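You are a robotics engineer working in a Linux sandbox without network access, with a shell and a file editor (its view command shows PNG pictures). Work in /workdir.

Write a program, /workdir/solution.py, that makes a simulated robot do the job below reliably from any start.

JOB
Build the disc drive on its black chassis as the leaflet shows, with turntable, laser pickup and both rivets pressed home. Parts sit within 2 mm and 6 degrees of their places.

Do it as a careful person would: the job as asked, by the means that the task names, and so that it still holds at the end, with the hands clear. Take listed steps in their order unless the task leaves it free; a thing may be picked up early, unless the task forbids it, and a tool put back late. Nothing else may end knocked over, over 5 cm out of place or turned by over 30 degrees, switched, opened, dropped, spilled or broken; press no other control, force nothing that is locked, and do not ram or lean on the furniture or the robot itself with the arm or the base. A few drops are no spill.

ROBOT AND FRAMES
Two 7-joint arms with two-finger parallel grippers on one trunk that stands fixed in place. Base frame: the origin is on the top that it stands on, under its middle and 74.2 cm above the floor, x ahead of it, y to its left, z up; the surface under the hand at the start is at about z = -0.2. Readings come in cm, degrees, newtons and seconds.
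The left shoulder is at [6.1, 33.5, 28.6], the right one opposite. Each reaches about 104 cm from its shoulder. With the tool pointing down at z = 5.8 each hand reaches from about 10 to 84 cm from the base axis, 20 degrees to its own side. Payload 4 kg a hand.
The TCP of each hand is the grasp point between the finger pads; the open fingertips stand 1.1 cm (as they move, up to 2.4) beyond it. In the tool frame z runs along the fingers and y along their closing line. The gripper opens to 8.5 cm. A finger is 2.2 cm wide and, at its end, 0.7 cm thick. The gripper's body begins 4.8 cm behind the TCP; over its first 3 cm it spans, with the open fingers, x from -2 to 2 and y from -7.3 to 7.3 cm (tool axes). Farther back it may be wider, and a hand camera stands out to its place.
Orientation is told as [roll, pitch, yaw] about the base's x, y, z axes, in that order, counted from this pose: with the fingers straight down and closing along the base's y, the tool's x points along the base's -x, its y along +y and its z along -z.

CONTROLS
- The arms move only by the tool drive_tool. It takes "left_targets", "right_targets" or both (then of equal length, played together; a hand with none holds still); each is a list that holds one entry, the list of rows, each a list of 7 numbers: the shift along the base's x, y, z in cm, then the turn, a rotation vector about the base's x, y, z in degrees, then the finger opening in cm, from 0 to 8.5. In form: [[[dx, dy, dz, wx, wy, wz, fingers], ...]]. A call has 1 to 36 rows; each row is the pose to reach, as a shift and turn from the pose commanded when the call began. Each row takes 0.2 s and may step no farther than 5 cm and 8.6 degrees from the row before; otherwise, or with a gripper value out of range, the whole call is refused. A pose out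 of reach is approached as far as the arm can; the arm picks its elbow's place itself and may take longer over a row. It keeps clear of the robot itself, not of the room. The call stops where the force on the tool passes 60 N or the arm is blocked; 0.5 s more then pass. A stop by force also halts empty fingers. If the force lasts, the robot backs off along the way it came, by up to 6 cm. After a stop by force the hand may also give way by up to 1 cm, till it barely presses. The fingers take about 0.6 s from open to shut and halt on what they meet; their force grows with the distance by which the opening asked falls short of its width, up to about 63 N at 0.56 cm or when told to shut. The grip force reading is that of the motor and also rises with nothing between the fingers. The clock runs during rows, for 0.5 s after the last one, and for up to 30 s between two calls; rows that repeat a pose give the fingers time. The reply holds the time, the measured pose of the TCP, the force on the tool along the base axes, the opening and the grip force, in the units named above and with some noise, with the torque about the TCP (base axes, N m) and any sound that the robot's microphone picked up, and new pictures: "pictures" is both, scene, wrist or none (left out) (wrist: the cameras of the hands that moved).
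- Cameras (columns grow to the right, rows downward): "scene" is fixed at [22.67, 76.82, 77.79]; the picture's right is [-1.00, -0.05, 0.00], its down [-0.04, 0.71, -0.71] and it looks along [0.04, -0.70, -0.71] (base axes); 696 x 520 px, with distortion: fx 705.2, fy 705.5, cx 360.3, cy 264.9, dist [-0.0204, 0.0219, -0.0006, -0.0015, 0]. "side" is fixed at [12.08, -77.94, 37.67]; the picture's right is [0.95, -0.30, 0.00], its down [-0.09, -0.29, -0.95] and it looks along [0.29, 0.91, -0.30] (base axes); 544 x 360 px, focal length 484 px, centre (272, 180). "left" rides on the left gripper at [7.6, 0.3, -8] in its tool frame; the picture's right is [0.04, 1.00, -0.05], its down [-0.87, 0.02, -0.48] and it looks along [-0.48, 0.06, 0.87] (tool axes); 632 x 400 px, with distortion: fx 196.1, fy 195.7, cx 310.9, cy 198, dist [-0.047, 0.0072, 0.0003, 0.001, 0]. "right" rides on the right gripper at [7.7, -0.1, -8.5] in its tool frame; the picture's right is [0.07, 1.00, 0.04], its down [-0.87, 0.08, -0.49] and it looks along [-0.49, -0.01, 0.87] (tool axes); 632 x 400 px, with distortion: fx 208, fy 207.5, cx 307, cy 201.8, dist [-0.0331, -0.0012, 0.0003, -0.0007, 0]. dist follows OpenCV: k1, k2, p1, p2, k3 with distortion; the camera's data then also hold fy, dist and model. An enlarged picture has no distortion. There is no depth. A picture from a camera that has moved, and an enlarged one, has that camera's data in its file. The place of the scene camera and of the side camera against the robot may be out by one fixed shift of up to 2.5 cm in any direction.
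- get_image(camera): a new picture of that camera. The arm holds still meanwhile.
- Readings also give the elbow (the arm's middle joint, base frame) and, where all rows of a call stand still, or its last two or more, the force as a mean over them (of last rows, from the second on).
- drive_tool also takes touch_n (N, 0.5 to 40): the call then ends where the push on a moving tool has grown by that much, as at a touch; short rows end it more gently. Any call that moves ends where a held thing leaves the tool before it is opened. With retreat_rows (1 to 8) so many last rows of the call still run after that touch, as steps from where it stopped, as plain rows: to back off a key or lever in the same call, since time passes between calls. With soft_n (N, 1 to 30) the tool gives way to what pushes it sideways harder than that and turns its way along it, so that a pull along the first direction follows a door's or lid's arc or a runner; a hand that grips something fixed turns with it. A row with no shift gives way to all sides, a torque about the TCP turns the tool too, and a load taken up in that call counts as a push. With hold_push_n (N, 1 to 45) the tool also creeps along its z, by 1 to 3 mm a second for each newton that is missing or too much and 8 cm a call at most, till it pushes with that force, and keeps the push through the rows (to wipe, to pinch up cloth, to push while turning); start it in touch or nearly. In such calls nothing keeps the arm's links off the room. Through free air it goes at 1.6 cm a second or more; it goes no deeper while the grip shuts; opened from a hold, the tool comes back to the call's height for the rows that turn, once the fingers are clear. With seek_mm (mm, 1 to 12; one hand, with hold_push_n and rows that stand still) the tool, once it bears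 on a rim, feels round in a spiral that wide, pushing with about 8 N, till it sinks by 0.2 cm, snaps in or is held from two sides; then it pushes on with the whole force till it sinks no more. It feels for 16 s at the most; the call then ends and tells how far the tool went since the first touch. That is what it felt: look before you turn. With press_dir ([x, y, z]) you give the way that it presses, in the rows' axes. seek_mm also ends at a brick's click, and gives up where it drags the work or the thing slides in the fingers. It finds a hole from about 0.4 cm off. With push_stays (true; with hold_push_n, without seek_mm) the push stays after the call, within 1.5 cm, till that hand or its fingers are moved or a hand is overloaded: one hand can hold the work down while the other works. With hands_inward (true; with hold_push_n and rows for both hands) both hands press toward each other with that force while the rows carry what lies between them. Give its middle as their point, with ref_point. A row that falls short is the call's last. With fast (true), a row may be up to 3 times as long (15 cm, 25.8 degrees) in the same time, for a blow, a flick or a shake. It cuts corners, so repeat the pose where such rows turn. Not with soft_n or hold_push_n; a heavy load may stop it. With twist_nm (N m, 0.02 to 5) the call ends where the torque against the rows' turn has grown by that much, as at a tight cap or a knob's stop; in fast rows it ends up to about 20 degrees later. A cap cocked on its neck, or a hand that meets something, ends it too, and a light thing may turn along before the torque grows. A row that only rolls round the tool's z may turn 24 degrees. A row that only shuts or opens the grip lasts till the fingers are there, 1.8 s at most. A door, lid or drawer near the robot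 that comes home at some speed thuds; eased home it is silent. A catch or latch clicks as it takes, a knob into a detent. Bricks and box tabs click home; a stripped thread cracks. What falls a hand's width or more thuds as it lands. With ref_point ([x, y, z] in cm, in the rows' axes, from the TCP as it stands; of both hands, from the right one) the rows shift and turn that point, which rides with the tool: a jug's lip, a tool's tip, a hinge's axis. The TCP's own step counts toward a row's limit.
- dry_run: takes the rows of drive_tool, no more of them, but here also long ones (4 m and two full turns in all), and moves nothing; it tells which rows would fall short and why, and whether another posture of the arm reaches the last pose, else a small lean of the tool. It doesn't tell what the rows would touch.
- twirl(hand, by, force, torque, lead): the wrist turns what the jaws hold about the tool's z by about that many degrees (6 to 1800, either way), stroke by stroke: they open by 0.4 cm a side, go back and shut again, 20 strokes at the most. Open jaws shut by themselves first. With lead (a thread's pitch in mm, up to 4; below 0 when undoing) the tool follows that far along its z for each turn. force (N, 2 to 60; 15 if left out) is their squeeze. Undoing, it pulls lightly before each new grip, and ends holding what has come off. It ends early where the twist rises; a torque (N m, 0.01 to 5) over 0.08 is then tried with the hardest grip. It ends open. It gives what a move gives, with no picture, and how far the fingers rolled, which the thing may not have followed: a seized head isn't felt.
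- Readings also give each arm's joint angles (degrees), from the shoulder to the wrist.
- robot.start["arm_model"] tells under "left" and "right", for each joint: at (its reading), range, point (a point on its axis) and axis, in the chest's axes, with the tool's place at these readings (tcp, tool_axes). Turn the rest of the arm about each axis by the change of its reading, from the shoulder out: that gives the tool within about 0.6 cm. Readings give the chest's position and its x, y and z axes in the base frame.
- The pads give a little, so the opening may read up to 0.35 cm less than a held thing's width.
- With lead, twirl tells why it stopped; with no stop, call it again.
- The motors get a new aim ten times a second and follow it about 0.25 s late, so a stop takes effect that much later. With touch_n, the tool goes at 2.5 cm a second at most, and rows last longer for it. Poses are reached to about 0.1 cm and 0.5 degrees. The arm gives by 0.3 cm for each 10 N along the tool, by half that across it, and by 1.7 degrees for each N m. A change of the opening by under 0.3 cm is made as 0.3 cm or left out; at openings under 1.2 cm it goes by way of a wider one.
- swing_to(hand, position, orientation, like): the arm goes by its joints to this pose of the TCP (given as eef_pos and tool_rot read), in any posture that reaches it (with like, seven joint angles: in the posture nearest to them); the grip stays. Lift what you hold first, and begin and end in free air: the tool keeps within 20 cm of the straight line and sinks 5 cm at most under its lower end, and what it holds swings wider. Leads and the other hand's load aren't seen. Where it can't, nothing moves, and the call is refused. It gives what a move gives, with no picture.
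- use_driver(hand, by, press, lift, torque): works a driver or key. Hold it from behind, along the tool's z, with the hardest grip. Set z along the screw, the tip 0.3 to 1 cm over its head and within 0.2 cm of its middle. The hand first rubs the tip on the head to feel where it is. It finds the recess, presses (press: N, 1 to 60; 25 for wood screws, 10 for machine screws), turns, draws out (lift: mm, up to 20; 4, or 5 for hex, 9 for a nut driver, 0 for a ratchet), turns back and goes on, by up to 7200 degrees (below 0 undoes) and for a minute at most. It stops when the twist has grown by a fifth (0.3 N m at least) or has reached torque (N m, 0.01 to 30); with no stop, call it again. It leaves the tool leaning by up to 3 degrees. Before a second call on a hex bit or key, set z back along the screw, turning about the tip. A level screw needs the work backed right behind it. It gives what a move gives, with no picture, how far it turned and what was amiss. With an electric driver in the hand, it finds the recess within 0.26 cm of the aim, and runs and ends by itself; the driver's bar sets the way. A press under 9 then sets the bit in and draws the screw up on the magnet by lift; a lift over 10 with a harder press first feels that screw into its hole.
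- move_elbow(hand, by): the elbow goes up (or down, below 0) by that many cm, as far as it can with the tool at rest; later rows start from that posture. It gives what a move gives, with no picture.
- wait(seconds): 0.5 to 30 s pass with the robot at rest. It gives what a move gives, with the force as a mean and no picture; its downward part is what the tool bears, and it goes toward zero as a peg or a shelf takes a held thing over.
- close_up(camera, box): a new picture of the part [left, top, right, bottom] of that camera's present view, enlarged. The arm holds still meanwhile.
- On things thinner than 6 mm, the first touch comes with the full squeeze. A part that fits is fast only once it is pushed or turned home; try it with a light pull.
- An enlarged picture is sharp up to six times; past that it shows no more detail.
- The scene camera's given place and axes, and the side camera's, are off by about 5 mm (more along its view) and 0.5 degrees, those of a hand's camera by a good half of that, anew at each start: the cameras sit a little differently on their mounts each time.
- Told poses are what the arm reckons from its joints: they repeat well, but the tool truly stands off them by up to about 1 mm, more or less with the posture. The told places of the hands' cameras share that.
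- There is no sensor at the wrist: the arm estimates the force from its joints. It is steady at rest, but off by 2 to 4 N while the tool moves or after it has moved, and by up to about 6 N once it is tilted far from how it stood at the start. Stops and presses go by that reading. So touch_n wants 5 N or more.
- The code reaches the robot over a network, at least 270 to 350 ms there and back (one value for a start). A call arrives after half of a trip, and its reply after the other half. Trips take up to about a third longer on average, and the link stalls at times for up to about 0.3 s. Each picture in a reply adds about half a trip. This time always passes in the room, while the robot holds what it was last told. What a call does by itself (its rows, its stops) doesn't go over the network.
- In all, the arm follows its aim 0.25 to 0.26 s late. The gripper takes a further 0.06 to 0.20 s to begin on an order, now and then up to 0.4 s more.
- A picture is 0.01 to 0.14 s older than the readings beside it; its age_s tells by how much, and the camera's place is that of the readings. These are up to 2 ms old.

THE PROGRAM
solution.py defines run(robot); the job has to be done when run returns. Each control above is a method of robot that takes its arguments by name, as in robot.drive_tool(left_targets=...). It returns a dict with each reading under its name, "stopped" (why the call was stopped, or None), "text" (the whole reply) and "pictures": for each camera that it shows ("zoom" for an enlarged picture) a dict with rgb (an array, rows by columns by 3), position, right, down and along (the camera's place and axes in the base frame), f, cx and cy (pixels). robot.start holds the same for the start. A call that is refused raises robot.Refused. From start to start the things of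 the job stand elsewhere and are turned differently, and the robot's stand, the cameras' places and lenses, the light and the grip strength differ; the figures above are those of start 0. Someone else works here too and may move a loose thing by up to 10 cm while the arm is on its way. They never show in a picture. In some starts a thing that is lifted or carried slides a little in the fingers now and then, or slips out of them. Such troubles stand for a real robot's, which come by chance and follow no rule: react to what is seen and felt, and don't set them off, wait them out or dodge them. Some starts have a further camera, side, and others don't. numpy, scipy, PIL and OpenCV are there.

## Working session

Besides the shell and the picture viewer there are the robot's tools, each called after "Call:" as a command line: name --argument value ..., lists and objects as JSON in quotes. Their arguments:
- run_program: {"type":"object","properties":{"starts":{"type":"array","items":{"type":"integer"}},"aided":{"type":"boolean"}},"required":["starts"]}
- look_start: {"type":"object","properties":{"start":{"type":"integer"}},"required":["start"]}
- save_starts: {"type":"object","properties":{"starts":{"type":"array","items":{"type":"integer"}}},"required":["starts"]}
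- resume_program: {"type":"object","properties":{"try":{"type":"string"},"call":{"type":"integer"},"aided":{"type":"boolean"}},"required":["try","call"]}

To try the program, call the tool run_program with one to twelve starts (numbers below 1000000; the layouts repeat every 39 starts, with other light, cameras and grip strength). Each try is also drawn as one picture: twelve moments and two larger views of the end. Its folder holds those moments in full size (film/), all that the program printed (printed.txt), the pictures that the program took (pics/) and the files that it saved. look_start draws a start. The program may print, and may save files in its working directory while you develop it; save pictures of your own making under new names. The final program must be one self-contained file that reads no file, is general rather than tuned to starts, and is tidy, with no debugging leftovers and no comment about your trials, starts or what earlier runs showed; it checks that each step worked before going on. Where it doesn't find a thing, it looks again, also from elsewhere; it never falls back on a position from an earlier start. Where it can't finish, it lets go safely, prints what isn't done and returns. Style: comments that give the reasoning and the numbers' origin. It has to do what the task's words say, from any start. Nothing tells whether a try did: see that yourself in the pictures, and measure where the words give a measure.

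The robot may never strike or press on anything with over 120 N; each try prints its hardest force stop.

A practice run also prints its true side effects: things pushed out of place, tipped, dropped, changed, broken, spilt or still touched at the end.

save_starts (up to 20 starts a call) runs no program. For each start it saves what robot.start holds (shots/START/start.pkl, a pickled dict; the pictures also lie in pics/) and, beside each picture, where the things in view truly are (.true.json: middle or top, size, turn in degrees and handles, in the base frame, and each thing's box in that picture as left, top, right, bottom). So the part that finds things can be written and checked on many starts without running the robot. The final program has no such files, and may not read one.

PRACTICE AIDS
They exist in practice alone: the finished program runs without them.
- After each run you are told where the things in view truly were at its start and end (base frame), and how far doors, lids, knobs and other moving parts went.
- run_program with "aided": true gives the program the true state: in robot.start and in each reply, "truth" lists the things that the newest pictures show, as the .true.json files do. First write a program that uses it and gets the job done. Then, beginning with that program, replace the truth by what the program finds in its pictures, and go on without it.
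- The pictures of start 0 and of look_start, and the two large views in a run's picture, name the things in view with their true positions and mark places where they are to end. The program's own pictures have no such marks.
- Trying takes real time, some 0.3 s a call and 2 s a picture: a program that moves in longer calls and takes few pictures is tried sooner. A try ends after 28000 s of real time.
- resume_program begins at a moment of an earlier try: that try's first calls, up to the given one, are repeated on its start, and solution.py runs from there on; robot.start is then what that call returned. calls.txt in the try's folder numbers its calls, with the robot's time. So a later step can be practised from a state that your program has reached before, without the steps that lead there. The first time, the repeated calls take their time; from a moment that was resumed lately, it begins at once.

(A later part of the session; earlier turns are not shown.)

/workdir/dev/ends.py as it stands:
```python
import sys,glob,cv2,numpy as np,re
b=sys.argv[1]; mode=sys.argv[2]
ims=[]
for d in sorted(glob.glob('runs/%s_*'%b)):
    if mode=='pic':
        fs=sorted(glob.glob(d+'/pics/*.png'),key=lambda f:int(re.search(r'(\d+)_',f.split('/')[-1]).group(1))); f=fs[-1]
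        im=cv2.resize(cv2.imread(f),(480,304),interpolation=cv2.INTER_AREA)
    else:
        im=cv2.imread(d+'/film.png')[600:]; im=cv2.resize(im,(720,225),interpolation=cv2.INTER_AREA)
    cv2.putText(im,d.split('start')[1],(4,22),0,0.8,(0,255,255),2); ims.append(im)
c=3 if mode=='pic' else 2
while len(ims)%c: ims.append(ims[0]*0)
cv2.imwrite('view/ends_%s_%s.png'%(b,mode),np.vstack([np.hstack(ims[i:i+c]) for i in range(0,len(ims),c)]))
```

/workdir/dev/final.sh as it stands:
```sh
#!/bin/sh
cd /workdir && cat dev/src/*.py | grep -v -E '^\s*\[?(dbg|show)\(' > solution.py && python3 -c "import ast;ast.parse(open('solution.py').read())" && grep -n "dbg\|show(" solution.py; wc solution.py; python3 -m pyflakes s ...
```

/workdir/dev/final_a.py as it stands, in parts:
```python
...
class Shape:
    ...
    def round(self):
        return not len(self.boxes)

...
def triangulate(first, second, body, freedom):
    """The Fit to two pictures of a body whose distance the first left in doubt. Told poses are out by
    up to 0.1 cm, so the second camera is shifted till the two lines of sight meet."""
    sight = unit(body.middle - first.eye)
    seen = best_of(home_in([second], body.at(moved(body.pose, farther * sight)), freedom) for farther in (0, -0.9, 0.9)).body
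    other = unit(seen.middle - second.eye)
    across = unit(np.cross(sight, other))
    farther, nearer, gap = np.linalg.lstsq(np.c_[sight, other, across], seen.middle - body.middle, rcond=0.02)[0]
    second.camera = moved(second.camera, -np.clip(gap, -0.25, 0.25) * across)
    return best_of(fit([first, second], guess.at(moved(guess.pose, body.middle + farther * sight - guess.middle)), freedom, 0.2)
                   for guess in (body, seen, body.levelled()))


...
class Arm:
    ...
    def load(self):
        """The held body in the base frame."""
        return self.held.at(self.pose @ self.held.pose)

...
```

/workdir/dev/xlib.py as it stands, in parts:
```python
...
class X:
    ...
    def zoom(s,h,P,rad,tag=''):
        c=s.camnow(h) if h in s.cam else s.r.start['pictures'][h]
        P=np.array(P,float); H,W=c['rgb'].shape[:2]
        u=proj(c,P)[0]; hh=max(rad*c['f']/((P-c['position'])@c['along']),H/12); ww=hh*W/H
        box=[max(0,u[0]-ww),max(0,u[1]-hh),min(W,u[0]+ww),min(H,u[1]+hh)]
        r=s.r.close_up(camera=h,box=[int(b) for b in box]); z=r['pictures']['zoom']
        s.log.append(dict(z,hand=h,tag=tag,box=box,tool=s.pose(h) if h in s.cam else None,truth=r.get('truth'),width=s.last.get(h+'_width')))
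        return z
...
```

View /workdir/view/e298.png

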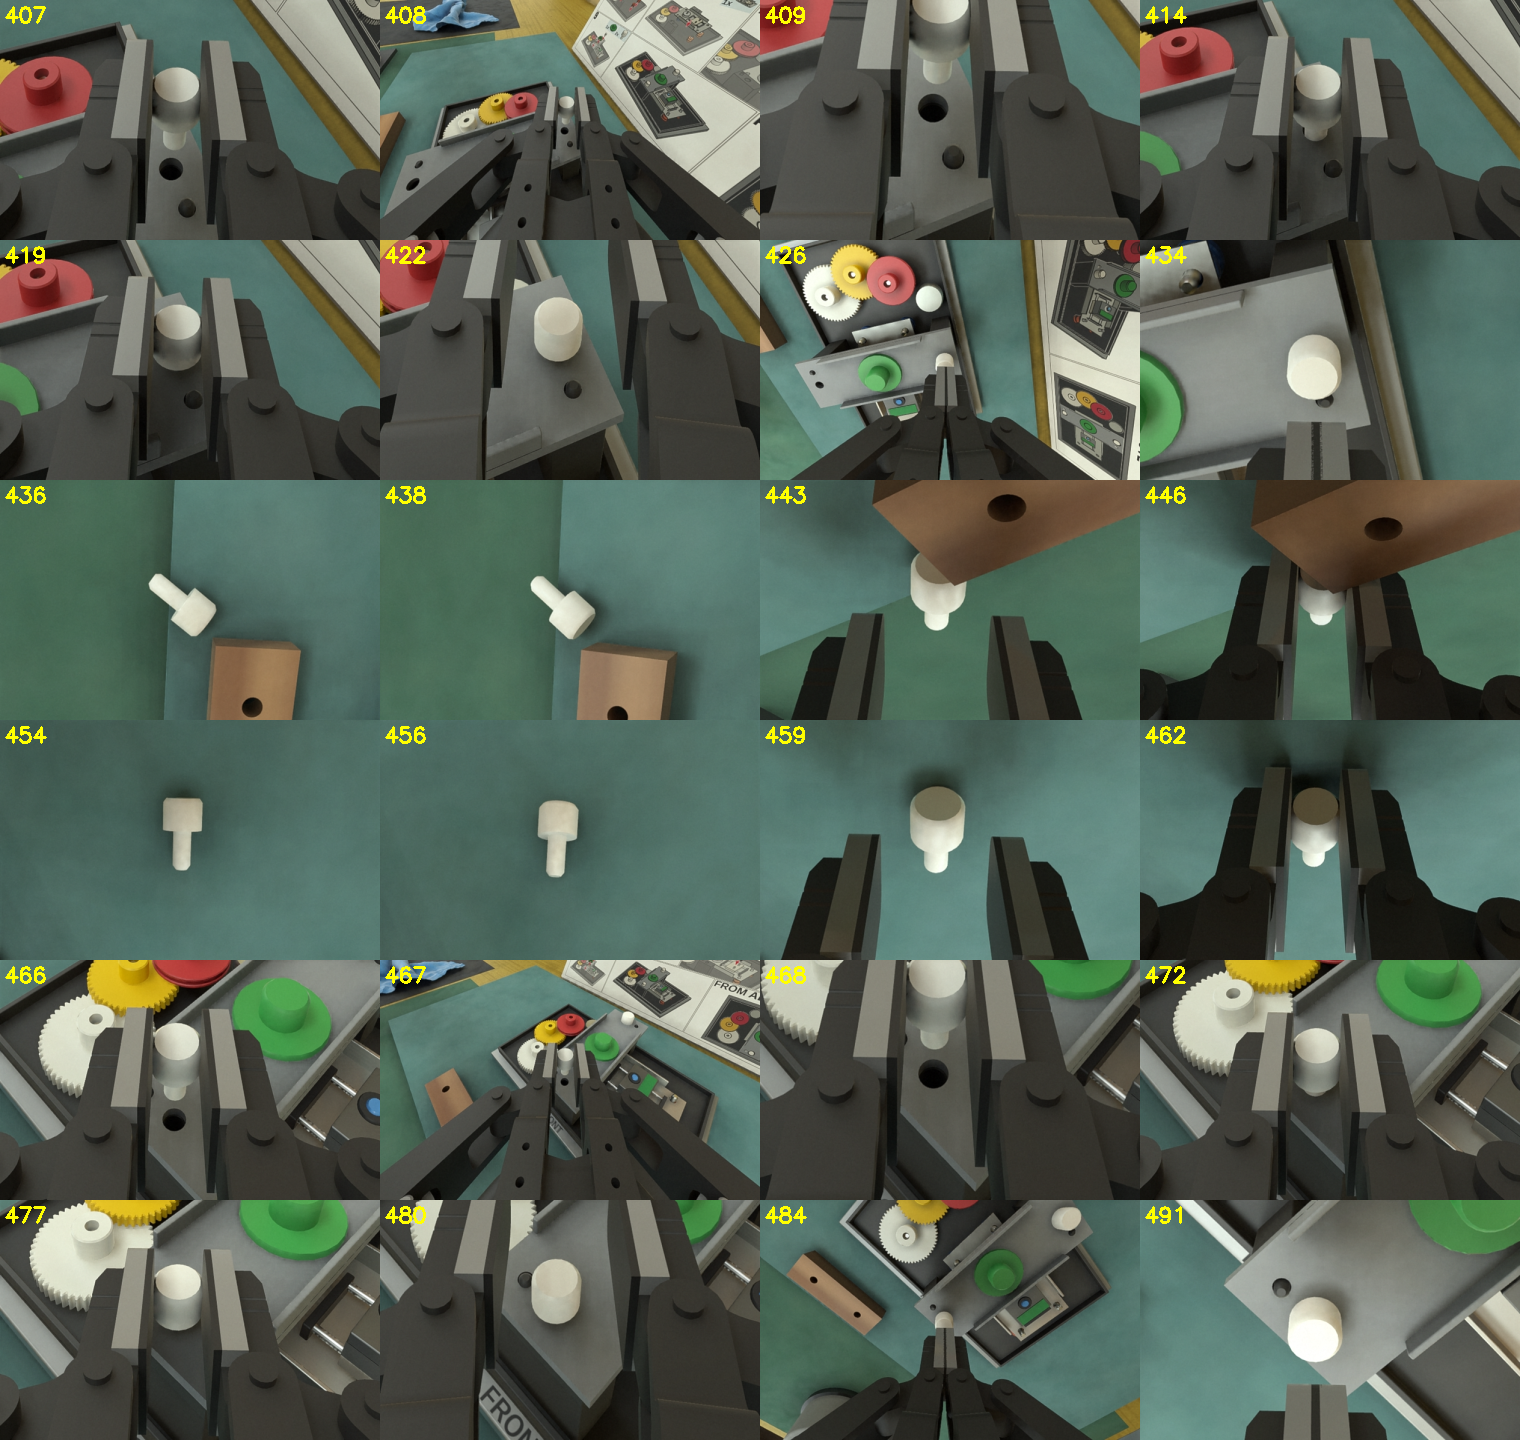

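```bash
cd /workdir && python3 - <<'EOF'
import numpy as np
from scipy.optimize import least_squares
# start 300: true end places against the seats, for the best-fitting chassis pose
P=np.array([[33.5,0.0],[37.2,0.4],[34.4,-8.6],[38.1,-8.2],[35.8,-4.1],[31.7,4.0],[34.5,5.4],[37.1,4.5],[35.6,-1.5],[35.5,-1.5],[36.0,-5.6],[35.5,-1.5],[40.4,-0.9],[30.7,-2.0]])
S=np.array([[-1.8,-2],[-1.8,2],[7.4,-2],[7.4,2],[2.8,0],[-6.2,-3.4],[-7.4,-.33],[-6.2,2.3],[0,0],[0,0],[4.4,0],[0,0],[0,5.2],[0,-5.2]])
def f(x):
    c,s=np.cos(x[2]),np.sin(x[2]); return (x[:2]+x[3]*S@np.array([[c,s],[-s,c]])-P).ravel()
r=least_squares(f,[35.4,-1.3,-1.47,1]); print(r.x[:2],np.degrees(r.x[2]),r.x[3],np.hypot(*r.fun.reshape(-1,2).T).round(2))
import glob,cv2,json
def fs(d): return sorted(glob.glob(d+'/pics/*zoom.png'),key=lambda f:int(f.split('/')[-1].split('_')[0]))
ims=[]
for d in sorted(glob.glob('runs/039_*')):
    a=fs(d)[8:18]
    def sc(f):
        j=json.load(open(f[:-4]+'.json')); j=j.get('camera',j) if isinstance(j.get('camera',0),dict) else j
        return j['along'][0] if 'along' in j else 0
    f=max(a,key=sc); im=cv2.resize(cv2.imread(f),(632,400),interpolation=cv2.INTER_AREA)[:,76:556].copy(); cv2.putText(im,d[-3:],(4,22),0,0.7,(0,255,255),2); ims.append(im)
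cv2.imwrite('view/leaf039.png',np.vstack([np.hstack(ims[i:i+4]) for i in range(0,12,4)]))
a=fs('runs/039_start298'); ims=[]
for f in a[66:82]:
    im=cv2.resize(cv2.imread(f),(316,200),interpolation=cv2.INTER_AREA); cv2.putText(im,f.split('/')[-1][:3],(4,22),0,0.7,(0,255,255),2); ims.append(im)
cv2.imwrite('view/d298.png',np.vstack([np.hstack(ims[i:i+4]) for i in range(0,16,4)]))
EOF
```

```text
[35.53393675 -1.48329049] -83.93345673446386 0.9395941673416983 [0.01 0.02 0.   0.04 0.01 0.05 0.01 0.05 0.07 0.04 0.03 0.04 0.07 0.02]
```

View /workdir/view/leaf039.png

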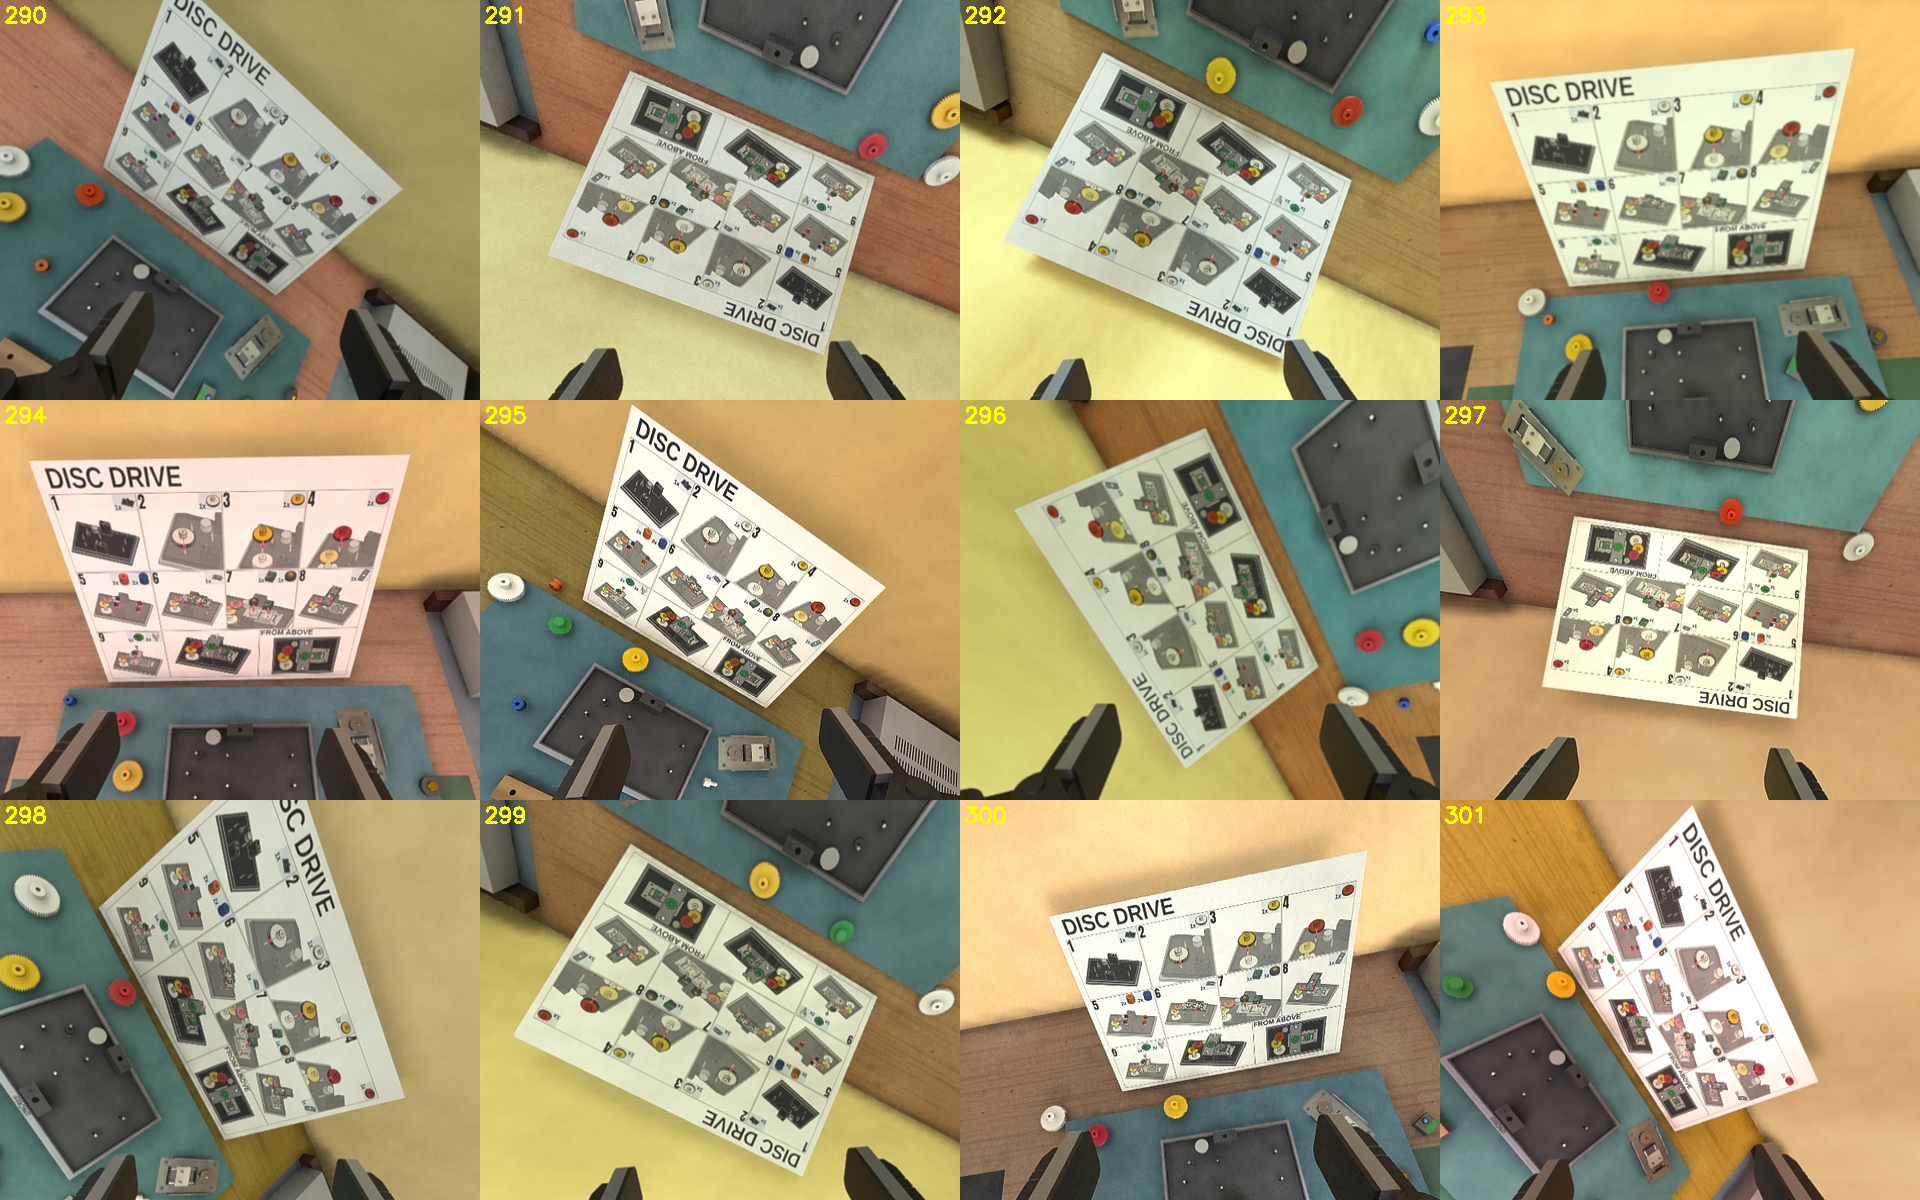

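View /workdir/view/d298.png

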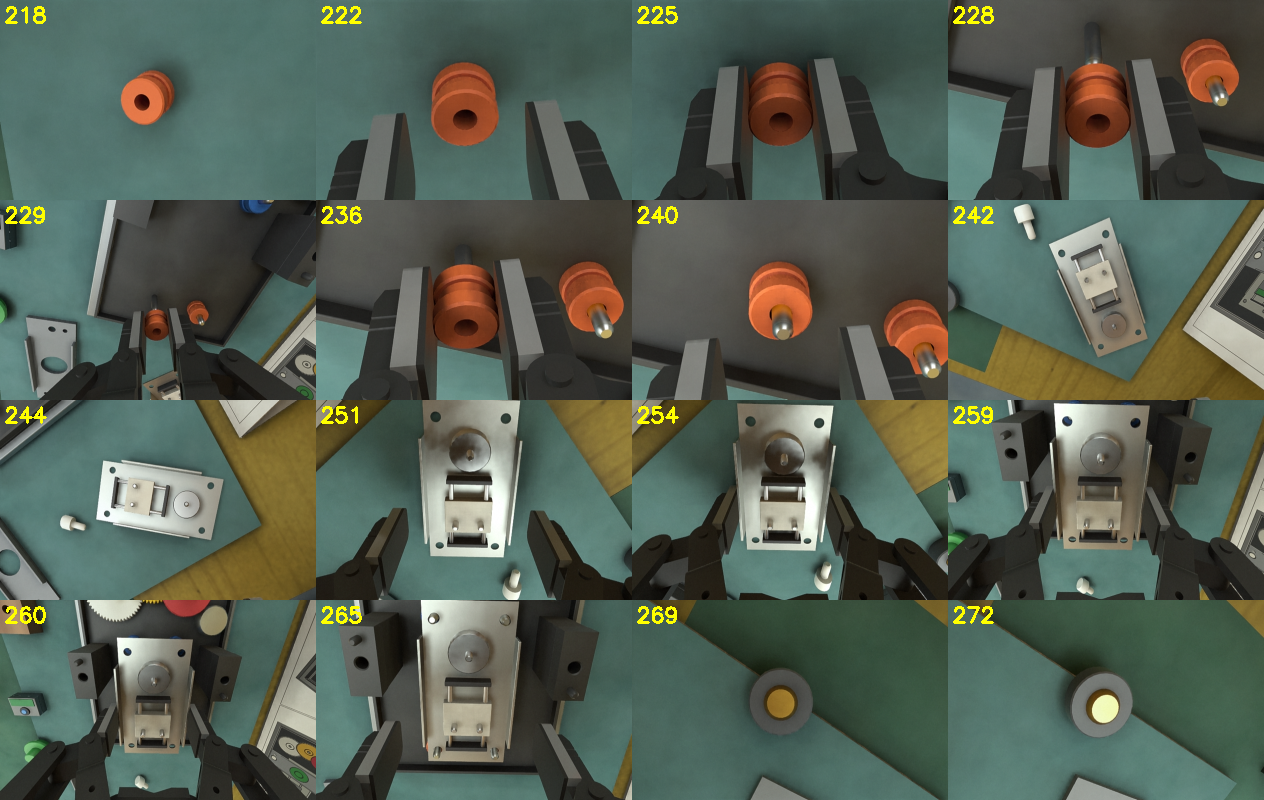

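```bash
cd /workdir && sed -i 's/farther, nearer, gap = np.linalg.lstsq/farther, _, gap = np.linalg.lstsq/' dev/src/30_vision.py && dev/final.sh 2>&1 | head -2; diff dev/final_a.py solution.py; cp solution.py dev/final_b.py
```

```text
  2067  13648 107684 solution.py
python3.13: No module named pyflakes
697c697
<     farther, nearer, gap = np.linalg.lstsq(np.c_[sight, other, across], seen.middle - body.middle, rcond=0.02)[0]
---
>     farther, _, gap = np.linalg.lstsq(np.c_[sight, other, across], seen.middle - body.middle, rcond=0.02)[0]
```

Call:
run_program --starts '[302,303,304,305,306,307,308,309,310,311,312,313]'

```text
start 302: the program ran to its end; ended at 989 s after 528 calls; force stops 0; side effects: none; picture: runs/040_start302/film.png
truly, at the start (base frame, cm): rubber damper middle [28.5, -1.8, 1.4], turned -115.0 degrees; rubber damper middle [45.8, 15.0, 0.6], turned 179.0 degrees; rubber damper middle [34.4, 10.9, 1.4], turned 9.0 degrees; rubber damper middle [21.3, 5.0, 1.4], turned 62.0 degrees; motor frame middle [40.8, -35.1, 1.6], turned -10.0 degrees; large gear middle [22.5, -17.8, 1.7], turned 139.0 degrees; double gear middle [46.6, -13.6, 1.9], turned 35.0 degrees; belt pulley middle [22.5, -23.7, 1.8], turned -145.0 degrees; clamp bridge middle [22.4, -33.4, 1.3], turned 180.0 degrees; disc clamper middle [35.3, 5.0, 1.7], turned -134.0 degrees; laser pickup middle [31.3, -43.4, 1.5], turned -17.0 degrees; disc turntable middle [30.8, -32.7, 1.4], turned -72.0 degrees; push rivet middle [43.0, 10.8, 1.4], turned -97.0 degrees; push rivet middle [18.7, -31.9, 0.5], turned -27.0 degrees; disc drive leaflet middle [61.4, -14.2, 13.4], turned -89.0 degrees; drive chassis middle [35.8, -15.5, 3.8], turned -90.0 degrees
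truly, at the end (base frame, cm): rubber damper middle [37.8, -13.7, 2.6], turned -88.0 degrees; rubber damper middle [33.8, -13.7, 2.6], turned 130.0 degrees; rubber damper middle [33.7, -22.9, 2.6], turned 4.0 degrees; rubber damper middle [37.8, -22.9, 2.6], turned 23.0 degrees; motor frame middle [35.8, -18.3, 4.3], turned -90.0 degrees; large gear middle [32.4, -9.3, 2.9], turned 134.0 degrees; double gear middle [35.4, -8.1, 3.1], turned 29.0 degrees; belt pulley middle [38.1, -9.2, 3.9], turned -171.0 degrees; clamp bridge middle [35.8, -15.5, 6.7], turned 90.0 degrees; disc clamper middle [35.8, -15.5, 6.9], turned -51.0 degrees; laser pickup middle [35.8, -19.9, 5.0], turned -90.0 degrees; disc turntable middle [35.8, -15.5, 5.0], turned -108.0 degrees; push rivet middle [41.0, -15.5, 6.4], turned 127.0 degrees; push rivet middle [30.6, -15.5, 6.4], turned -165.0 degrees; green signal plug middle [42.3, -64.2, 0.4], turned 90.0 degrees; green signal plug middle [42.3, -58.4, 0.4], turned 90.0 degrees
The drive is built.

start 303: the program ran to its end; ended at 1021 s after 537 calls; force stops 0; side effects: none; picture: runs/040_start303/film.png
truly, at the start (base frame, cm): rubber damper middle [32.2, 27.9, 1.4], turned -180.0 degrees; rubber damper middle [27.4, 19.6, 1.4], turned -16.0 degrees; rubber damper middle [14.5, 32.0, 0.6], turned 12.0 degrees; rubber damper middle [23.8, 31.5, 0.7], turned -174.0 degrees; motor frame middle [42.8, -13.5, 1.6], turned 63.0 degrees; large gear middle [41.3, 34.4, 1.2], turned 27.0 degrees; double gear middle [45.5, -2.4, 1.9], turned 68.0 degrees; belt pulley middle [41.8, 27.3, 1.8], turned 150.0 degrees; clamp bridge middle [27.2, -15.4, 1.3], turned 170.0 degrees; disc clamper middle [25.2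, -4.4, 1.7], turned 17.0 degrees; laser pickup middle [19.4, -18.7, 0.6], turned 50.0 degrees; disc turntable middle [33.9, -27.0, 0.5], turned -175.0 degrees; push rivet middle [22.5, 0.3, 1.4], turned 160.0 degrees; push rivet middle [20.9, 15.6, 1.4], turned 139.0 degrees; drive chassis middle [34.5, 3.6, 3.6], turned -84.0 degrees; teal job board middle [33.5, 3.5, 1.1], turned -84.0 degrees
truly, at the end (base frame, cm): rubber damper middle [32.3, 5.1, 2.6], turned 128.0 degrees; rubber damper middle [36.2, 5.5, 2.6], turned 56.0 degrees; rubber damper middle [33.3, -3.7, 2.6], turned -32.0 degrees; rubber damper middle [37.1, -3.3, 2.6], turned -149.0 degrees; motor frame middle [34.7, 1.0, 4.1], turned -84.0 degrees; large gear middle [30.6, 9.2, 2.8], turned 33.0 degrees; double gear middle [33.4, 10.6, 3.1], turned 79.0 degrees; belt pulley middle [36.0, 9.7, 3.8], turned 151.0 degrees; clamp bridge middle [34.5, 3.6, 6.5], turned 96.0 degrees; disc clamper middle [34.4, 3.6, 6.6], turned 96.0 degrees; laser pickup middle [34.9, -0.6, 4.8], turned -84.0 degrees; disc turntable middle [34.5, 3.6, 4.8], turned 160.0 degrees; push rivet middle [39.4, 4.1, 6.3], turned -121.0 degrees; push rivet middle [29.5, 3.1, 6.2], turned 168.0 degrees; yellow signal plug middle [43.5, -65.3, 0.5], turned 48.0 degrees; yellow signal lead middle [33.0, -62.6, 0.2]
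Trying again: the front orange damper isn't where it was.
The drive is built.

start 304: the program ran to its end; ended at 808 s after 457 calls; force stops 0; side effects: none; picture: runs/040_start304/film.png
truly, at the start (base frame, cm): rubber damper middle [30.5, 18.2, 0.6], turned 43.0 degrees; rubber damper middle [23.4, 10.5, 1.5], turned -114.0 degrees; rubber damper middle [34.7, 1.3, 1.5], turned 19.0 degrees; rubber damper middle [18.1, 2.3, 0.6], turned -154.0 degrees; motor frame middle [42.2, -33.9, 1.7], turned 90.0 degrees; large gear middle [40.8, 13.4, 1.7], turned 16.0 degrees; double gear middle [42.0, 4.9, 2.0], turned -57.0 degrees; belt pulley middle [36.1, 5.2, 1.9], turned -122.0 degrees; clamp bridge middle [23.4, -36.0, 1.3], turned 170.0 degrees; disc clamper middle [19.4, -18.0, 1.8], turned 56.0 degrees; laser pickup middle [35.0, -45.7, 1.1], turned -2.0 degrees; disc turntable middle [32.0, -36.1, 1.4], turned -63.0 degrees; push rivet middle [28.9, 5.1, 1.4], turned 174.0 degrees; push rivet middle [21.6, 3.0, 1.4], turned -84.0 degrees; disc drive leaflet middle [61.3, -12.4, 12.6], turned -94.0 degrees; drive chassis middle [35.1, -14.7, 3.8], turned -92.0 degrees
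truly, at the end (base frame, cm): rubber damper middle [33.1, -12.8, 2.7], turned -19.0 degrees; rubber damper middle [37.3, -12.9, 2.7], turned 73.0 degrees; rubber damper middle [36.9, -22.4, 2.7], turned 12.0 degrees; rubber damper middle [32.8, -22.2, 2.7], turned -147.0 degrees; motor frame middle [35.0, -17.6, 4.4], turned -92.0 degrees; large gear middle [31.8, -8.3, 3.0], turned 20.0 degrees; double gear middle [35.0, -7.1, 3.2], turned -44.0 degrees; belt pulley middle [37.7, -8.4, 4.0], turned -143.0 degrees; clamp bridge middle [35.1, -14.7, 6.9], turned 88.0 degrees; disc clamper middle [35.1, -14.7, 7.0], turned 6.0 degrees; laser pickup middle [35.0, -19.2, 5.1], turned -92.0 degrees; disc turntable middle [35.1, -14.7, 5.1], turned -68.0 degrees; push rivet middle [40.4, -14.9, 6.6], turned 82.0 degrees; push rivet middle [29.7, -14.6, 6.6], turned -7.0 degrees; green signal plug middle [38.1, -60.6, 0.4], turned 88.0 degrees; white signal plug middle [35.9, -71.4, 0.4], turned 63.0 degrees
Trying again: the turntable isn't where it was.
The drive is built.

start 305: the program ran to its end; ended at 903 s after 489 calls; force stops 0; side effects: none; picture: runs/040_start305/film.png
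truly, at the start (base frame, cm): rubber damper middle [28.2, 2.7, 0.1], turned 113.0 degrees; rubber damper middle [33.1, -0.1, 1.0], turned 31.0 degrees; rubber damper middle [24.5, -4.2, 1.0], turned 45.0 degrees; rubber damper middle [31.4, -7.9, 1.0], turned -117.0 degrees; motor frame middle [43.8, -46.6, 1.1], turned 53.0 degrees; large gear middle [40.7, -0.2, 1.2], turned 66.0 degrees; double gear middle [34.3, -4.1, 1.4], turned 1.0 degrees; belt pulley middle [43.9, -6.7, 1.3], turned 95.0 degrees; clamp bridge middle [29.8, -45.5, 0.8], turned 180.0 degrees; disc clamper middle [24.2, -28.8, 1.2], turned 160.0 degrees; laser pickup middle [33.9, -53.6, 1.0], turned -117.0 degrees; disc turntable middle [34.6, -43.4, 0.9], turned 136.0 degrees; push rivet middle [36.8, 1.4, 0.9], turned 78.0 degrees; push rivet middle [26.0, -36.4, 0.9], turned 90.0 degrees; disc drive leaflet middle [63.3, -22.6, 11.9], turned -82.0 degrees; drive chassis middle [37.2, -26.4, 3.2], turned -83.0 degrees
truly, at the end (base frame, cm): rubber damper middle [35.0, -24.9, 2.1], turned 20.0 degrees; rubber damper middle [38.9, -24.5, 2.1], turned 64.0 degrees; rubber damper middle [36.1, -33.7, 2.1], turned 101.0 degrees; rubber damper middle [39.9, -33.3, 2.1], turned 175.0 degrees; motor frame middle [37.5, -29.1, 3.7], turned -83.0 degrees; large gear middle [33.3, -20.8, 2.4], turned 72.0 degrees; double gear middle [36.1, -19.3, 2.6], turned -18.0 degrees; belt pulley middle [38.7, -20.2, 3.3], turned 77.0 degrees; clamp bridge middle [37.2, -26.4, 6.0], turned -84.0 degrees; disc clamper middle [37.1, -26.4, 6.2], turned 153.0 degrees; laser pickup middle [37.6, -30.6, 4.4], turned -84.0 degrees; disc turntable middle [37.1, -26.4, 4.4], turned 166.0 degrees; push rivet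 middle [32.2, -27.0, 5.7], turned 81.0 degrees; push rivet middle [42.2, -25.8, 5.7], turned 70.0 degrees; green signal plug middle [46.3, -70.2, 0.0], turned 119.0 degrees; green signal lead middle [36.4, -76.2, -0.4]
Trying again: the fingers didn't get down to the turntable.
Trying again: the rear rivet isn't where it was.
The drive is built.

start 306: the program ran to its end; ended at 763 s after 438 calls; force stops 0; side effects: none; picture: runs/040_start306/film.png
truly, at the start (base frame, cm): rubber damper middle [27.2, -0.2, 1.3], turned 138.0 degrees; rubber damper middle [36.0, 15.2, 0.4], turned -56.0 degrees; rubber damper middle [31.6, 0.6, 1.3], turned -172.0 degrees; rubber damper middle [23.0, 7.0, 1.3], turned 10.0 degrees; motor frame middle [41.3, -34.1, 1.5], turned -110.0 degrees; large gear middle [46.3, 12.2, 1.5], turned -117.0 degrees; double gear middle [42.0, 3.9, 1.7], turned -21.0 degrees; belt pulley middle [22.8, -22.7, 1.7], turned -62.0 degrees; clamp bridge middle [23.6, -31.9, 1.1], turned -164.0 degrees; disc clamper middle [36.4, 10.5, 1.6], turned 128.0 degrees; laser pickup middle [24.6, -14.4, 1.3], turned 90.0 degrees; disc turntable middle [35.3, -32.6, 1.2], turned -155.0 degrees; push rivet middle [18.8, 11.1, 0.4], turned -113.0 degrees; push rivet middle [23.6, 1.8, 1.2], turned 73.0 degrees; disc drive leaflet middle [61.6, -13.8, 13.4], turned -89.0 degrees; drive chassis middle [35.6, -14.2, 3.4], turned -89.0 degrees
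truly, at the end (base frame, cm): rubber damper middle [37.4, -12.5, 2.4], turned 170.0 degrees; rubber damper middle [33.7, -12.6, 2.4], turned 8.0 degrees; rubber damper middle [37.5, -21.1, 2.4], turned -170.0 degrees; rubber damper middle [33.8, -21.1, 2.4], turned 20.0 degrees; motor frame middle [35.6, -16.8, 3.9], turned -89.0 degrees; large gear middle [32.3, -8.6, 2.6], turned -121.0 degrees; double gear middle [35.2, -7.4, 2.9], turned -7.0 degrees; belt pulley middle [37.6, -8.5, 3.5], turned -109.0 degrees; clamp bridge middle [35.6, -14.2, 6.2], turned -89.0 degrees; disc clamper middle [35.6, -14.3, 6.3], turned 54.0 degrees; laser pickup middle [35.6, -18.3, 4.6], turned -89.0 degrees; disc turntable middle [35.6, -14.2, 4.6], turned -98.0 degrees; push rivet middle [30.7, -14.3, 5.9], turned 171.0 degrees; push rivet middle [40.4, -14.2, 5.9], turned 80.0 degrees; green signal plug middle [42.9, -62.8, 0.3], turned 96.0 degrees; white signal plug middle [43.6, -69.2, 0.3], turned 120.0 degrees
The drive is built.

start 307: the program ran to its end; ended at 871 s after 469 calls; force stops 0; side effects: none; picture: runs/040_start307/film.png
truly, at the start (base frame, cm): rubber damper middle [25.0, 5.1, -0.2], turned 82.0 degrees; rubber damper middle [17.1, -1.1, -0.2], turned -101.0 degrees; rubber damper middle [16.1, 4.0, -0.2], turned 130.0 degrees; rubber damper middle [38.0, 5.7, -0.2], turned -172.0 degrees; motor frame middle [45.0, -42.6, 0.8], turned -24.0 degrees; large gear middle [46.2, 3.7, 0.9], turned -74.0 degrees; double gear middle [47.6, -9.4, 1.1], turned -115.0 degrees; belt pulley middle [23.4, -12.7, 1.0], turned 97.0 degrees; clamp bridge middle [27.2, -46.6, 0.5], turned 166.0 degrees; disc clamper middle [35.8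, -0.2, 0.9], turned -91.0 degrees; laser pickup middle [24.2, -34.8, 0.6], turned 175.0 degrees; disc turntable middle [35.5, -52.5, 0.6], turned -110.0 degrees; push rivet middle [31.4, -10.7, 0.6], turned 77.0 degrees; push rivet middle [29.5, -7.1, 0.6], turned 64.0 degrees; disc drive leaflet middle [62.0, -22.3, 12.0], turned -84.0 degrees; drive chassis middle [36.2, -24.9, 2.9], turned -84.0 degrees
truly, at the end (base frame, cm): rubber damper middle [34.0, -23.4, 1.8], turned 64.0 degrees; rubber damper middle [38.0, -22.9, 1.8], turned -82.0 degrees; rubber damper middle [35.0, -32.3, 1.8], turned -155.0 degrees; rubber damper middle [38.9, -32.0, 1.8], turned -46.0 degrees; motor frame middle [36.5, -27.6, 3.4], turned -84.0 degrees; large gear middle [32.2, -19.2, 2.1], turned -79.0 degrees; double gear middle [35.2, -17.7, 2.3], turned -100.0 degrees; belt pulley middle [37.8, -18.6, 3.0], turned 122.0 degrees; clamp bridge middle [36.2, -24.9, 5.8], turned -84.0 degrees; disc clamper middle [36.2, -24.9, 5.9], turned -145.0 degrees; laser pickup middle [36.7, -29.2, 4.1], turned -84.0 degrees; disc turntable middle [36.2, -24.9, 4.1], turned -103.0 degrees; push rivet middle [41.3, -24.4, 5.5], turned 98.0 degrees; push rivet middle [31.1, -25.4, 5.5], turned -180.0 degrees; green signal plug middle [46.9, -66.9, -0.4], turned 96.0 degrees; green signal lead middle [34.3, -71.1, -0.7]
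The drive is built.

start 308: the program ran to its end; ended at 791 s after 438 calls; force stops 0; side effects: none; picture: runs/040_start308/film.png
truly, at the start (base frame, cm): rubber damper middle [30.1, 22.5, 1.3], turned 35.0 degrees; rubber damper middle [28.2, 14.0, 1.3], turned 45.0 degrees; rubber damper middle [33.0, 14.8, 1.3], turned -76.0 degrees; rubber damper middle [18.8, 23.5, 0.5], turned 90.0 degrees; motor frame middle [39.8, -21.9, 1.5], turned 164.0 degrees; large gear middle [50.7, 24.6, 0.7], turned -138.0 degrees; double gear middle [41.5, 17.7, 1.8], turned -116.0 degrees; belt pulley middle [35.4, 18.1, 1.7], turned 150.0 degrees; clamp bridge middle [24.7, -22.4, 1.2], turned 165.0 degrees; disc clamper middle [18.5, -6.0, 1.2], turned -55.0 degrees; laser pickup middle [46.2, -28.8, 1.3], turned 22.0 degrees; disc turntable middle [30.5, -29.3, 1.3], turned 74.0 degrees; push rivet middle [21.7, -12.7, 1.3], turned -149.0 degrees; push rivet middle [17.5, 10.2, 0.4], turned 2.0 degrees; disc drive leaflet middle [60.6, -2.2, 12.4], turned -94.0 degrees; drive chassis middle [34.9, -5.0, 3.6], turned -92.0 degrees
truly, at the end (base frame, cm): rubber damper middle [33.0, -3.3, 2.5], turned 20.0 degrees; rubber damper middle [36.9, -3.4, 2.5], turned 111.0 degrees; rubber damper middle [36.6, -12.2, 2.5], turned -80.0 degrees; rubber damper middle [32.7, -12.1, 2.5], turned 90.0 degrees; motor frame middle [34.8, -7.8, 4.0], turned -92.0 degrees; large gear middle [31.8, 1.1, 2.7], turned -136.0 degrees; double gear middle [34.8, 2.1, 3.0], turned -131.0 degrees; belt pulley middle [37.3, 0.9, 3.7], turned 143.0 degrees; clamp bridge middle [34.8, -5.1, 6.4], turned 88.0 degrees; disc clamper middle [34.8, -5.1, 6.6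], turned -14.0 degrees; laser pickup middle [34.7, -9.3, 4.7], turned -92.0 degrees; disc turntable middle [34.9, -5.1, 4.8], turned 51.0 degrees; push rivet middle [39.9, -5.2, 6.1], turned 130.0 degrees; push rivet middle [29.8, -4.9, 6.1], turned -102.0 degrees; white signal plug middle [37.4, -68.8, 0.3], turned 31.0 degrees; yellow signal plug middle [36.1, -73.0, 0.3], turned 91.0 degrees
Trying again: the clamp bridge didn't come up with the fingers.
The drive is built.

start 309: the program ran to its end; ended at 913 s after 505 calls; force stops 0; side effects: none; picture: runs/040_start309/film.png
truly, at the start (base frame, cm): rubber damper middle [30.0, 14.9, 1.2], turned -9.0 degrees; rubber damper middle [20.5, -12.9, 1.2], turned -44.0 degrees; rubber damper middle [25.7, 12.5, 1.2], turned -6.0 degrees; rubber damper middle [20.8, 3.2, 1.2], turned -174.0 degrees; motor frame middle [35.4, -34.8, 1.4], turned -91.0 degrees; large gear middle [49.8, 14.1, 1.1], turned -94.0 degrees; double gear middle [40.1, 0.6, 1.7], turned 141.0 degrees; belt pulley middle [34.1, 7.6, 1.6], turned -126.0 degrees; clamp bridge middle [17.6, -32.9, 1.0], turned 175.0 degrees; disc clamper middle [14.4, -11.8, 1.1], turned 133.0 degrees; laser pickup middle [24.7, -29.2, 1.2], turned 138.0 degrees; disc turntable middle [17.3, -42.9, 0.2], turned -157.0 degrees; push rivet middle [36.8, 14.0, 1.1], turned -49.0 degrees; push rivet middle [18.6, 11.7, 1.1], turned -77.0 degrees; disc drive leaflet middle [56.8, -19.6, 13.7], turned -96.0 degrees; drive chassis middle [31.4, -13.3, 3.5], turned -96.0 degrees
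truly, at the end (base frame, cm): rubber damper middle [29.5, -11.3, 2.4], turned -83.0 degrees; rubber damper middle [33.5, -11.7, 2.4], turned -21.0 degrees; rubber damper middle [28.5, -20.6, 2.4], turned -18.0 degrees; rubber damper middle [32.5, -21.0, 2.4], turned 180.0 degrees; motor frame middle [31.1, -16.1, 4.0], turned -96.0 degrees; large gear middle [28.5, -6.7, 2.6], turned -109.0 degrees; double gear middle [31.8, -5.8, 2.9], turned 106.0 degrees; belt pulley middle [34.4, -7.3, 3.7], turned -132.0 degrees; clamp bridge middle [31.4, -13.3, 6.5], turned 84.0 degrees; disc clamper middle [31.4, -13.3, 6.7], turned -179.0 degrees; laser pickup middle [30.9, -17.8, 4.8], turned -96.0 degrees; disc turntable middle [31.4, -13.3, 4.8], turned -166.0 degrees; push rivet middle [36.6, -13.9, 6.2], turned 85.0 degrees; push rivet middle [26.1, -12.8, 6.2], turned -163.0 degrees; small disc player middle [47.6, -69.8, 3.0], turned -96.0 degrees; green signal plug middle [32.8, -62.5, 0.1], turned 84.0 degrees
Trying again: the double gear isn't where it was.
The drive is built.

start 310: the program ran to its end; ended at 783 s after 440 calls; force stops 0; side effects: none; picture: runs/040_start310/film.png
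truly, at the start (base frame, cm): rubber damper middle [32.1, 5.0, 1.3], turned 31.0 degrees; rubber damper middle [26.1, 8.8, 1.3], turned -136.0 degrees; rubber damper middle [24.5, -19.7, 1.3], turned 91.0 degrees; rubber damper middle [22.2, 16.1, 1.3], turned -60.0 degrees; motor frame middle [42.9, -32.5, 1.5], turned -57.0 degrees; large gear middle [50.4, 17.3, 1.6], turned -14.0 degrees; double gear middle [38.3, 8.2, 1.9], turned -37.0 degrees; belt pulley middle [47.2, 3.9, 1.8], turned 62.0 degrees; clamp bridge middle [25.4, -31.8, 1.2], turned 8.0 degrees; disc clamper middle [27.2, 3.6, 1.7], turned 62.0 degrees; laser pickup middle [36.3, -40.2, 1.3], turned -102.0 degrees; disc turntable middle [21.1, -14.0, 1.3], turned 4.0 degrees; push rivet middle [35.8, 13.1, 1.3], turned -24.0 degrees; push rivet middle [20.8, 9.7, 1.3], turned 96.0 degrees; disc drive leaflet middle [63.2, -11.6, 13.8], turned -87.0 degrees; drive chassis middle [36.6, -12.2, 3.8], turned -88.0 degrees
truly, at the end (base frame, cm): rubber damper middle [38.7, -10.2, 2.6], turned -55.0 degrees; rubber damper middle [34.4, -10.3, 2.6], turned -146.0 degrees; rubber damper middle [39.1, -20.1, 2.6], turned 89.0 degrees; rubber damper middle [34.8, -20.3, 2.6], turned -56.0 degrees; motor frame middle [36.7, -15.3, 4.4], turned -87.0 degrees; large gear middle [32.7, -5.7, 2.9], turned -18.0 degrees; double gear middle [36.0, -4.2, 3.2], turned -40.0 degrees; belt pulley middle [38.8, -5.4, 4.0], turned 58.0 degrees; clamp bridge middle [36.7, -12.2, 7.0], turned 92.0 degrees; disc clamper middle [36.8, -12.2, 7.2], turned -7.0 degrees; laser pickup middle [36.8, -17.0, 5.1], turned -88.0 degrees; disc turntable middle [36.6, -12.2, 5.2], turned -44.0 degrees; push rivet middle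 [42.2, -12.0, 6.7], turned 91.0 degrees; push rivet middle [31.0, -12.4, 6.7], turned 98.0 degrees; white signal plug middle [41.5, -67.6, 0.2], turned 77.0 degrees; white signal plug middle [47.0, -68.8, 0.2], turned 93.0 degrees
The drive is built.

start 311: the program ran to its end; ended at 807 s after 466 calls; force stops 0; side effects: none; picture: runs/040_start311/film.png
truly, at the start (base frame, cm): rubber damper middle [40.4, 24.4, -0.2], turned -6.0 degrees; rubber damper middle [35.8, 22.1, 0.6], turned 100.0 degrees; rubber damper middle [23.7, 26.7, -0.3], turned -17.0 degrees; rubber damper middle [32.8, 20.4, 0.6], turned -114.0 degrees; motor frame middle [44.1, -24.0, 0.8], turned 64.0 degrees; large gear middle [49.9, 24.1, 0.0], turned 155.0 degrees; double gear middle [44.2, 10.8, 1.1], turned -163.0 degrees; belt pulley middle [40.2, 16.3, 1.0], turned -105.0 degrees; clamp bridge middle [23.7, -23.0, 0.5], turned 171.0 degrees; disc clamper middle [30.7, -21.1, 0.9], turned 32.0 degrees; laser pickup middle [29.9, -30.7, 0.6], turned 35.0 degrees; disc turntable middle [26.4, -8.1, 0.5], turned 29.0 degrees; push rivet middle [33.1, 14.6, 0.5], turned -151.0 degrees; push rivet middle [32.9, 25.8, -0.3], turned 114.0 degrees; disc drive leaflet middle [62.4, -8.3, 12.2], turned -99.0 degrees; drive chassis middle [36.9, -5.1, 2.8], turned -97.0 degrees
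truly, at the end (base frame, cm): rubber damper middle [35.1, -3.1, 1.8], turned 92.0 degrees; rubber damper middle [39.0, -3.6, 1.8], turned 125.0 degrees; rubber damper middle [34.1, -12.0, 1.8], turned -12.0 degrees; rubber damper middle [37.9, -12.5, 1.8], turned -107.0 degrees; motor frame middle [36.6, -7.8, 3.3], turned -97.0 degrees; large gear middle [34.3, 1.3, 2.0], turned 155.0 degrees; double gear middle [37.4, 2.1, 2.2], turned -174.0 degrees; belt pulley middle [39.8, 0.6, 3.0], turned -132.0 degrees; clamp bridge middle [36.9, -5.1, 5.7], turned 83.0 degrees; disc clamper middle [36.9, -5.2, 5.8], turned 100.0 degrees; laser pickup middle [36.4, -9.3, 4.0], turned -98.0 degrees; disc turntable middle [36.9, -5.1, 4.1], turned 12.0 degrees; push rivet middle [41.9, -5.7, 5.4], turned -143.0 degrees; push rivet middle [31.9, -4.5, 5.4], turned -59.0 degrees; small disc player middle [52.2, -61.8, 2.5], turned -97.0 degrees; white signal plug middle [32.9, -66.9, -0.4], turned 80.0 degrees
The drive is built.

start 312: the program ran to its end; ended at 807 s after 448 calls; force stops 0; side effects: none; picture: runs/040_start312/film.png
truly, at the start (base frame, cm): rubber damper middle [20.7, 20.9, 1.5], turned 179.0 degrees; rubber damper middle [25.7, 31.8, 1.5], turned -30.0 degrees; rubber damper middle [18.3, 30.4, 1.5], turned 94.0 degrees; rubber damper middle [27.1, 28.9, 1.5], turned -1.0 degrees; motor frame middle [42.1, -16.7, 1.7], turned 55.0 degrees; large gear middle [41.5, 33.5, 1.8], turned -75.0 degrees; double gear middle [46.0, -2.2, 2.0], turned -60.0 degrees; belt pulley middle [30.7, -13.2, 1.9], turned -170.0 degrees; clamp bridge middle [24.0, -14.7, 1.3], turned -172.0 degrees; disc clamper middle [31.2, 27.2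, 1.8], turned 114.0 degrees; laser pickup middle [22.2, 2.5, 1.5], turned -2.0 degrees; disc turntable middle [25.8, -26.9, 1.4], turned -98.0 degrees; push rivet middle [22.9, 27.0, 1.4], turned 33.0 degrees; push rivet middle [16.3, 5.1, 1.4], turned -78.0 degrees; drive chassis middle [33.7, 4.3, 4.0], turned -84.0 degrees; teal job board middle [32.7, 4.1, 1.2], turned -84.0 degrees
truly, at the end (base frame, cm): rubber damper middle [35.6, 6.4, 2.8], turned -100.0 degrees; rubber damper middle [31.4, 5.9, 2.8], turned -90.0 degrees; rubber damper middle [32.4, -3.8, 2.8], turned 97.0 degrees; rubber damper middle [36.7, -3.4, 2.8], turned -5.0 degrees; motor frame middle [34.1, 1.3, 4.5], turned -84.0 degrees; large gear middle [29.4, 10.5, 3.1], turned -116.0 degrees; double gear middle [32.5, 12.1, 3.3], turned -67.0 degrees; belt pulley middle [35.5, 11.1, 4.1], turned -173.0 degrees; clamp bridge middle [33.8, 4.2, 7.1], turned -84.0 degrees; disc clamper middle [33.8, 4.2, 7.3], turned 101.0 degrees; laser pickup middle [34.3, -0.4, 5.3], turned -84.0 degrees; disc turntable middle [33.7, 4.3, 5.3], turned -103.0 degrees; push rivet middle [28.2, 3.7, 6.8], turned 146.0 degrees; push rivet middle [39.3, 4.8, 6.8], turned -100.0 degrees; yellow signal lead middle [35.9, -69.0, 0.0]; yellow signal plug middle [44.9, -61.5, 0.4], turned 98.0 degrees
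The drive is built.

start 313: the program ran to its end; ended at 880 s after 485 calls; force stops 0; side effects: none; picture: runs/040_start313/film.png
truly, at the start (base frame, cm): rubber damper middle [50.5, 14.6, -0.3], turned -47.0 degrees; rubber damper middle [19.7, 22.3, -0.3], turned -6.0 degrees; rubber damper middle [27.0, 10.8, 0.6], turned 13.0 degrees; rubber damper middle [25.5, 18.9, 0.6], turned -8.0 degrees; motor frame middle [37.4, -27.5, 0.8], turned 138.0 degrees; large gear middle [46.6, 16.7, 0.8], turned -18.0 degrees; double gear middle [32.9, 11.5, 1.1], turned -55.0 degrees; belt pulley middle [42.7, 5.7, 1.0], turned 135.0 degrees; clamp bridge middle [22.8, -27.4, 0.5], turned -177.0 degrees; disc clamper middle [19.0, 6.2, 0.5], turned 33.0 degrees; laser pickup middle [15.1, -38.4, -0.2], turned 54.0 degrees; disc turntable middle [27.6, -28.2, 0.6], turned 103.0 degrees; push rivet middle [16.3, -20.5, -0.3], turned -141.0 degrees; push rivet middle [37.2, 16.7, 0.6], turned -174.0 degrees; disc drive leaflet middle [59.4, -13.0, 11.5], turned -90.0 degrees; drive chassis middle [33.9, -9.1, 2.8], turned -94.0 degrees
truly, at the end (base frame, cm): rubber damper middle [35.9, -7.6, 1.7], turned -178.0 degrees; rubber damper middle [32.1, -7.2, 1.7], turned -83.0 degrees; rubber damper middle [35.3, -16.2, 1.7], turned 4.0 degrees; rubber damper middle [31.5, -16.0, 1.7], turned -12.0 degrees; motor frame middle [33.7, -11.8, 3.3], turned -94.0 degrees; large gear middle [31.1, -3.0, 2.0], turned -16.0 degrees; double gear middle [34.1, -2.1, 2.2], turned -43.0 degrees; belt pulley middle [36.5, -3.4, 2.9], turned 142.0 degrees; clamp bridge middle [33.9, -9.1, 5.6], turned -94.0 degrees; disc clamper middle [33.9, -9.1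, 5.7], turned 109.0 degrees; laser pickup middle [33.6, -13.3, 3.9], turned -94.0 degrees; disc turntable middle [33.9, -9.2, 4.0], turned 93.0 degrees; push rivet middle [38.8, -9.5, 5.3], turned 104.0 degrees; push rivet middle [29.0, -8.8, 5.3], turned 116.0 degrees; small disc player middle [51.5, -66.5, 2.4], turned -94.0 degrees; white signal plug middle [35.8, -69.8, -0.4], turned 90.0 degrees
The drive is built.
```

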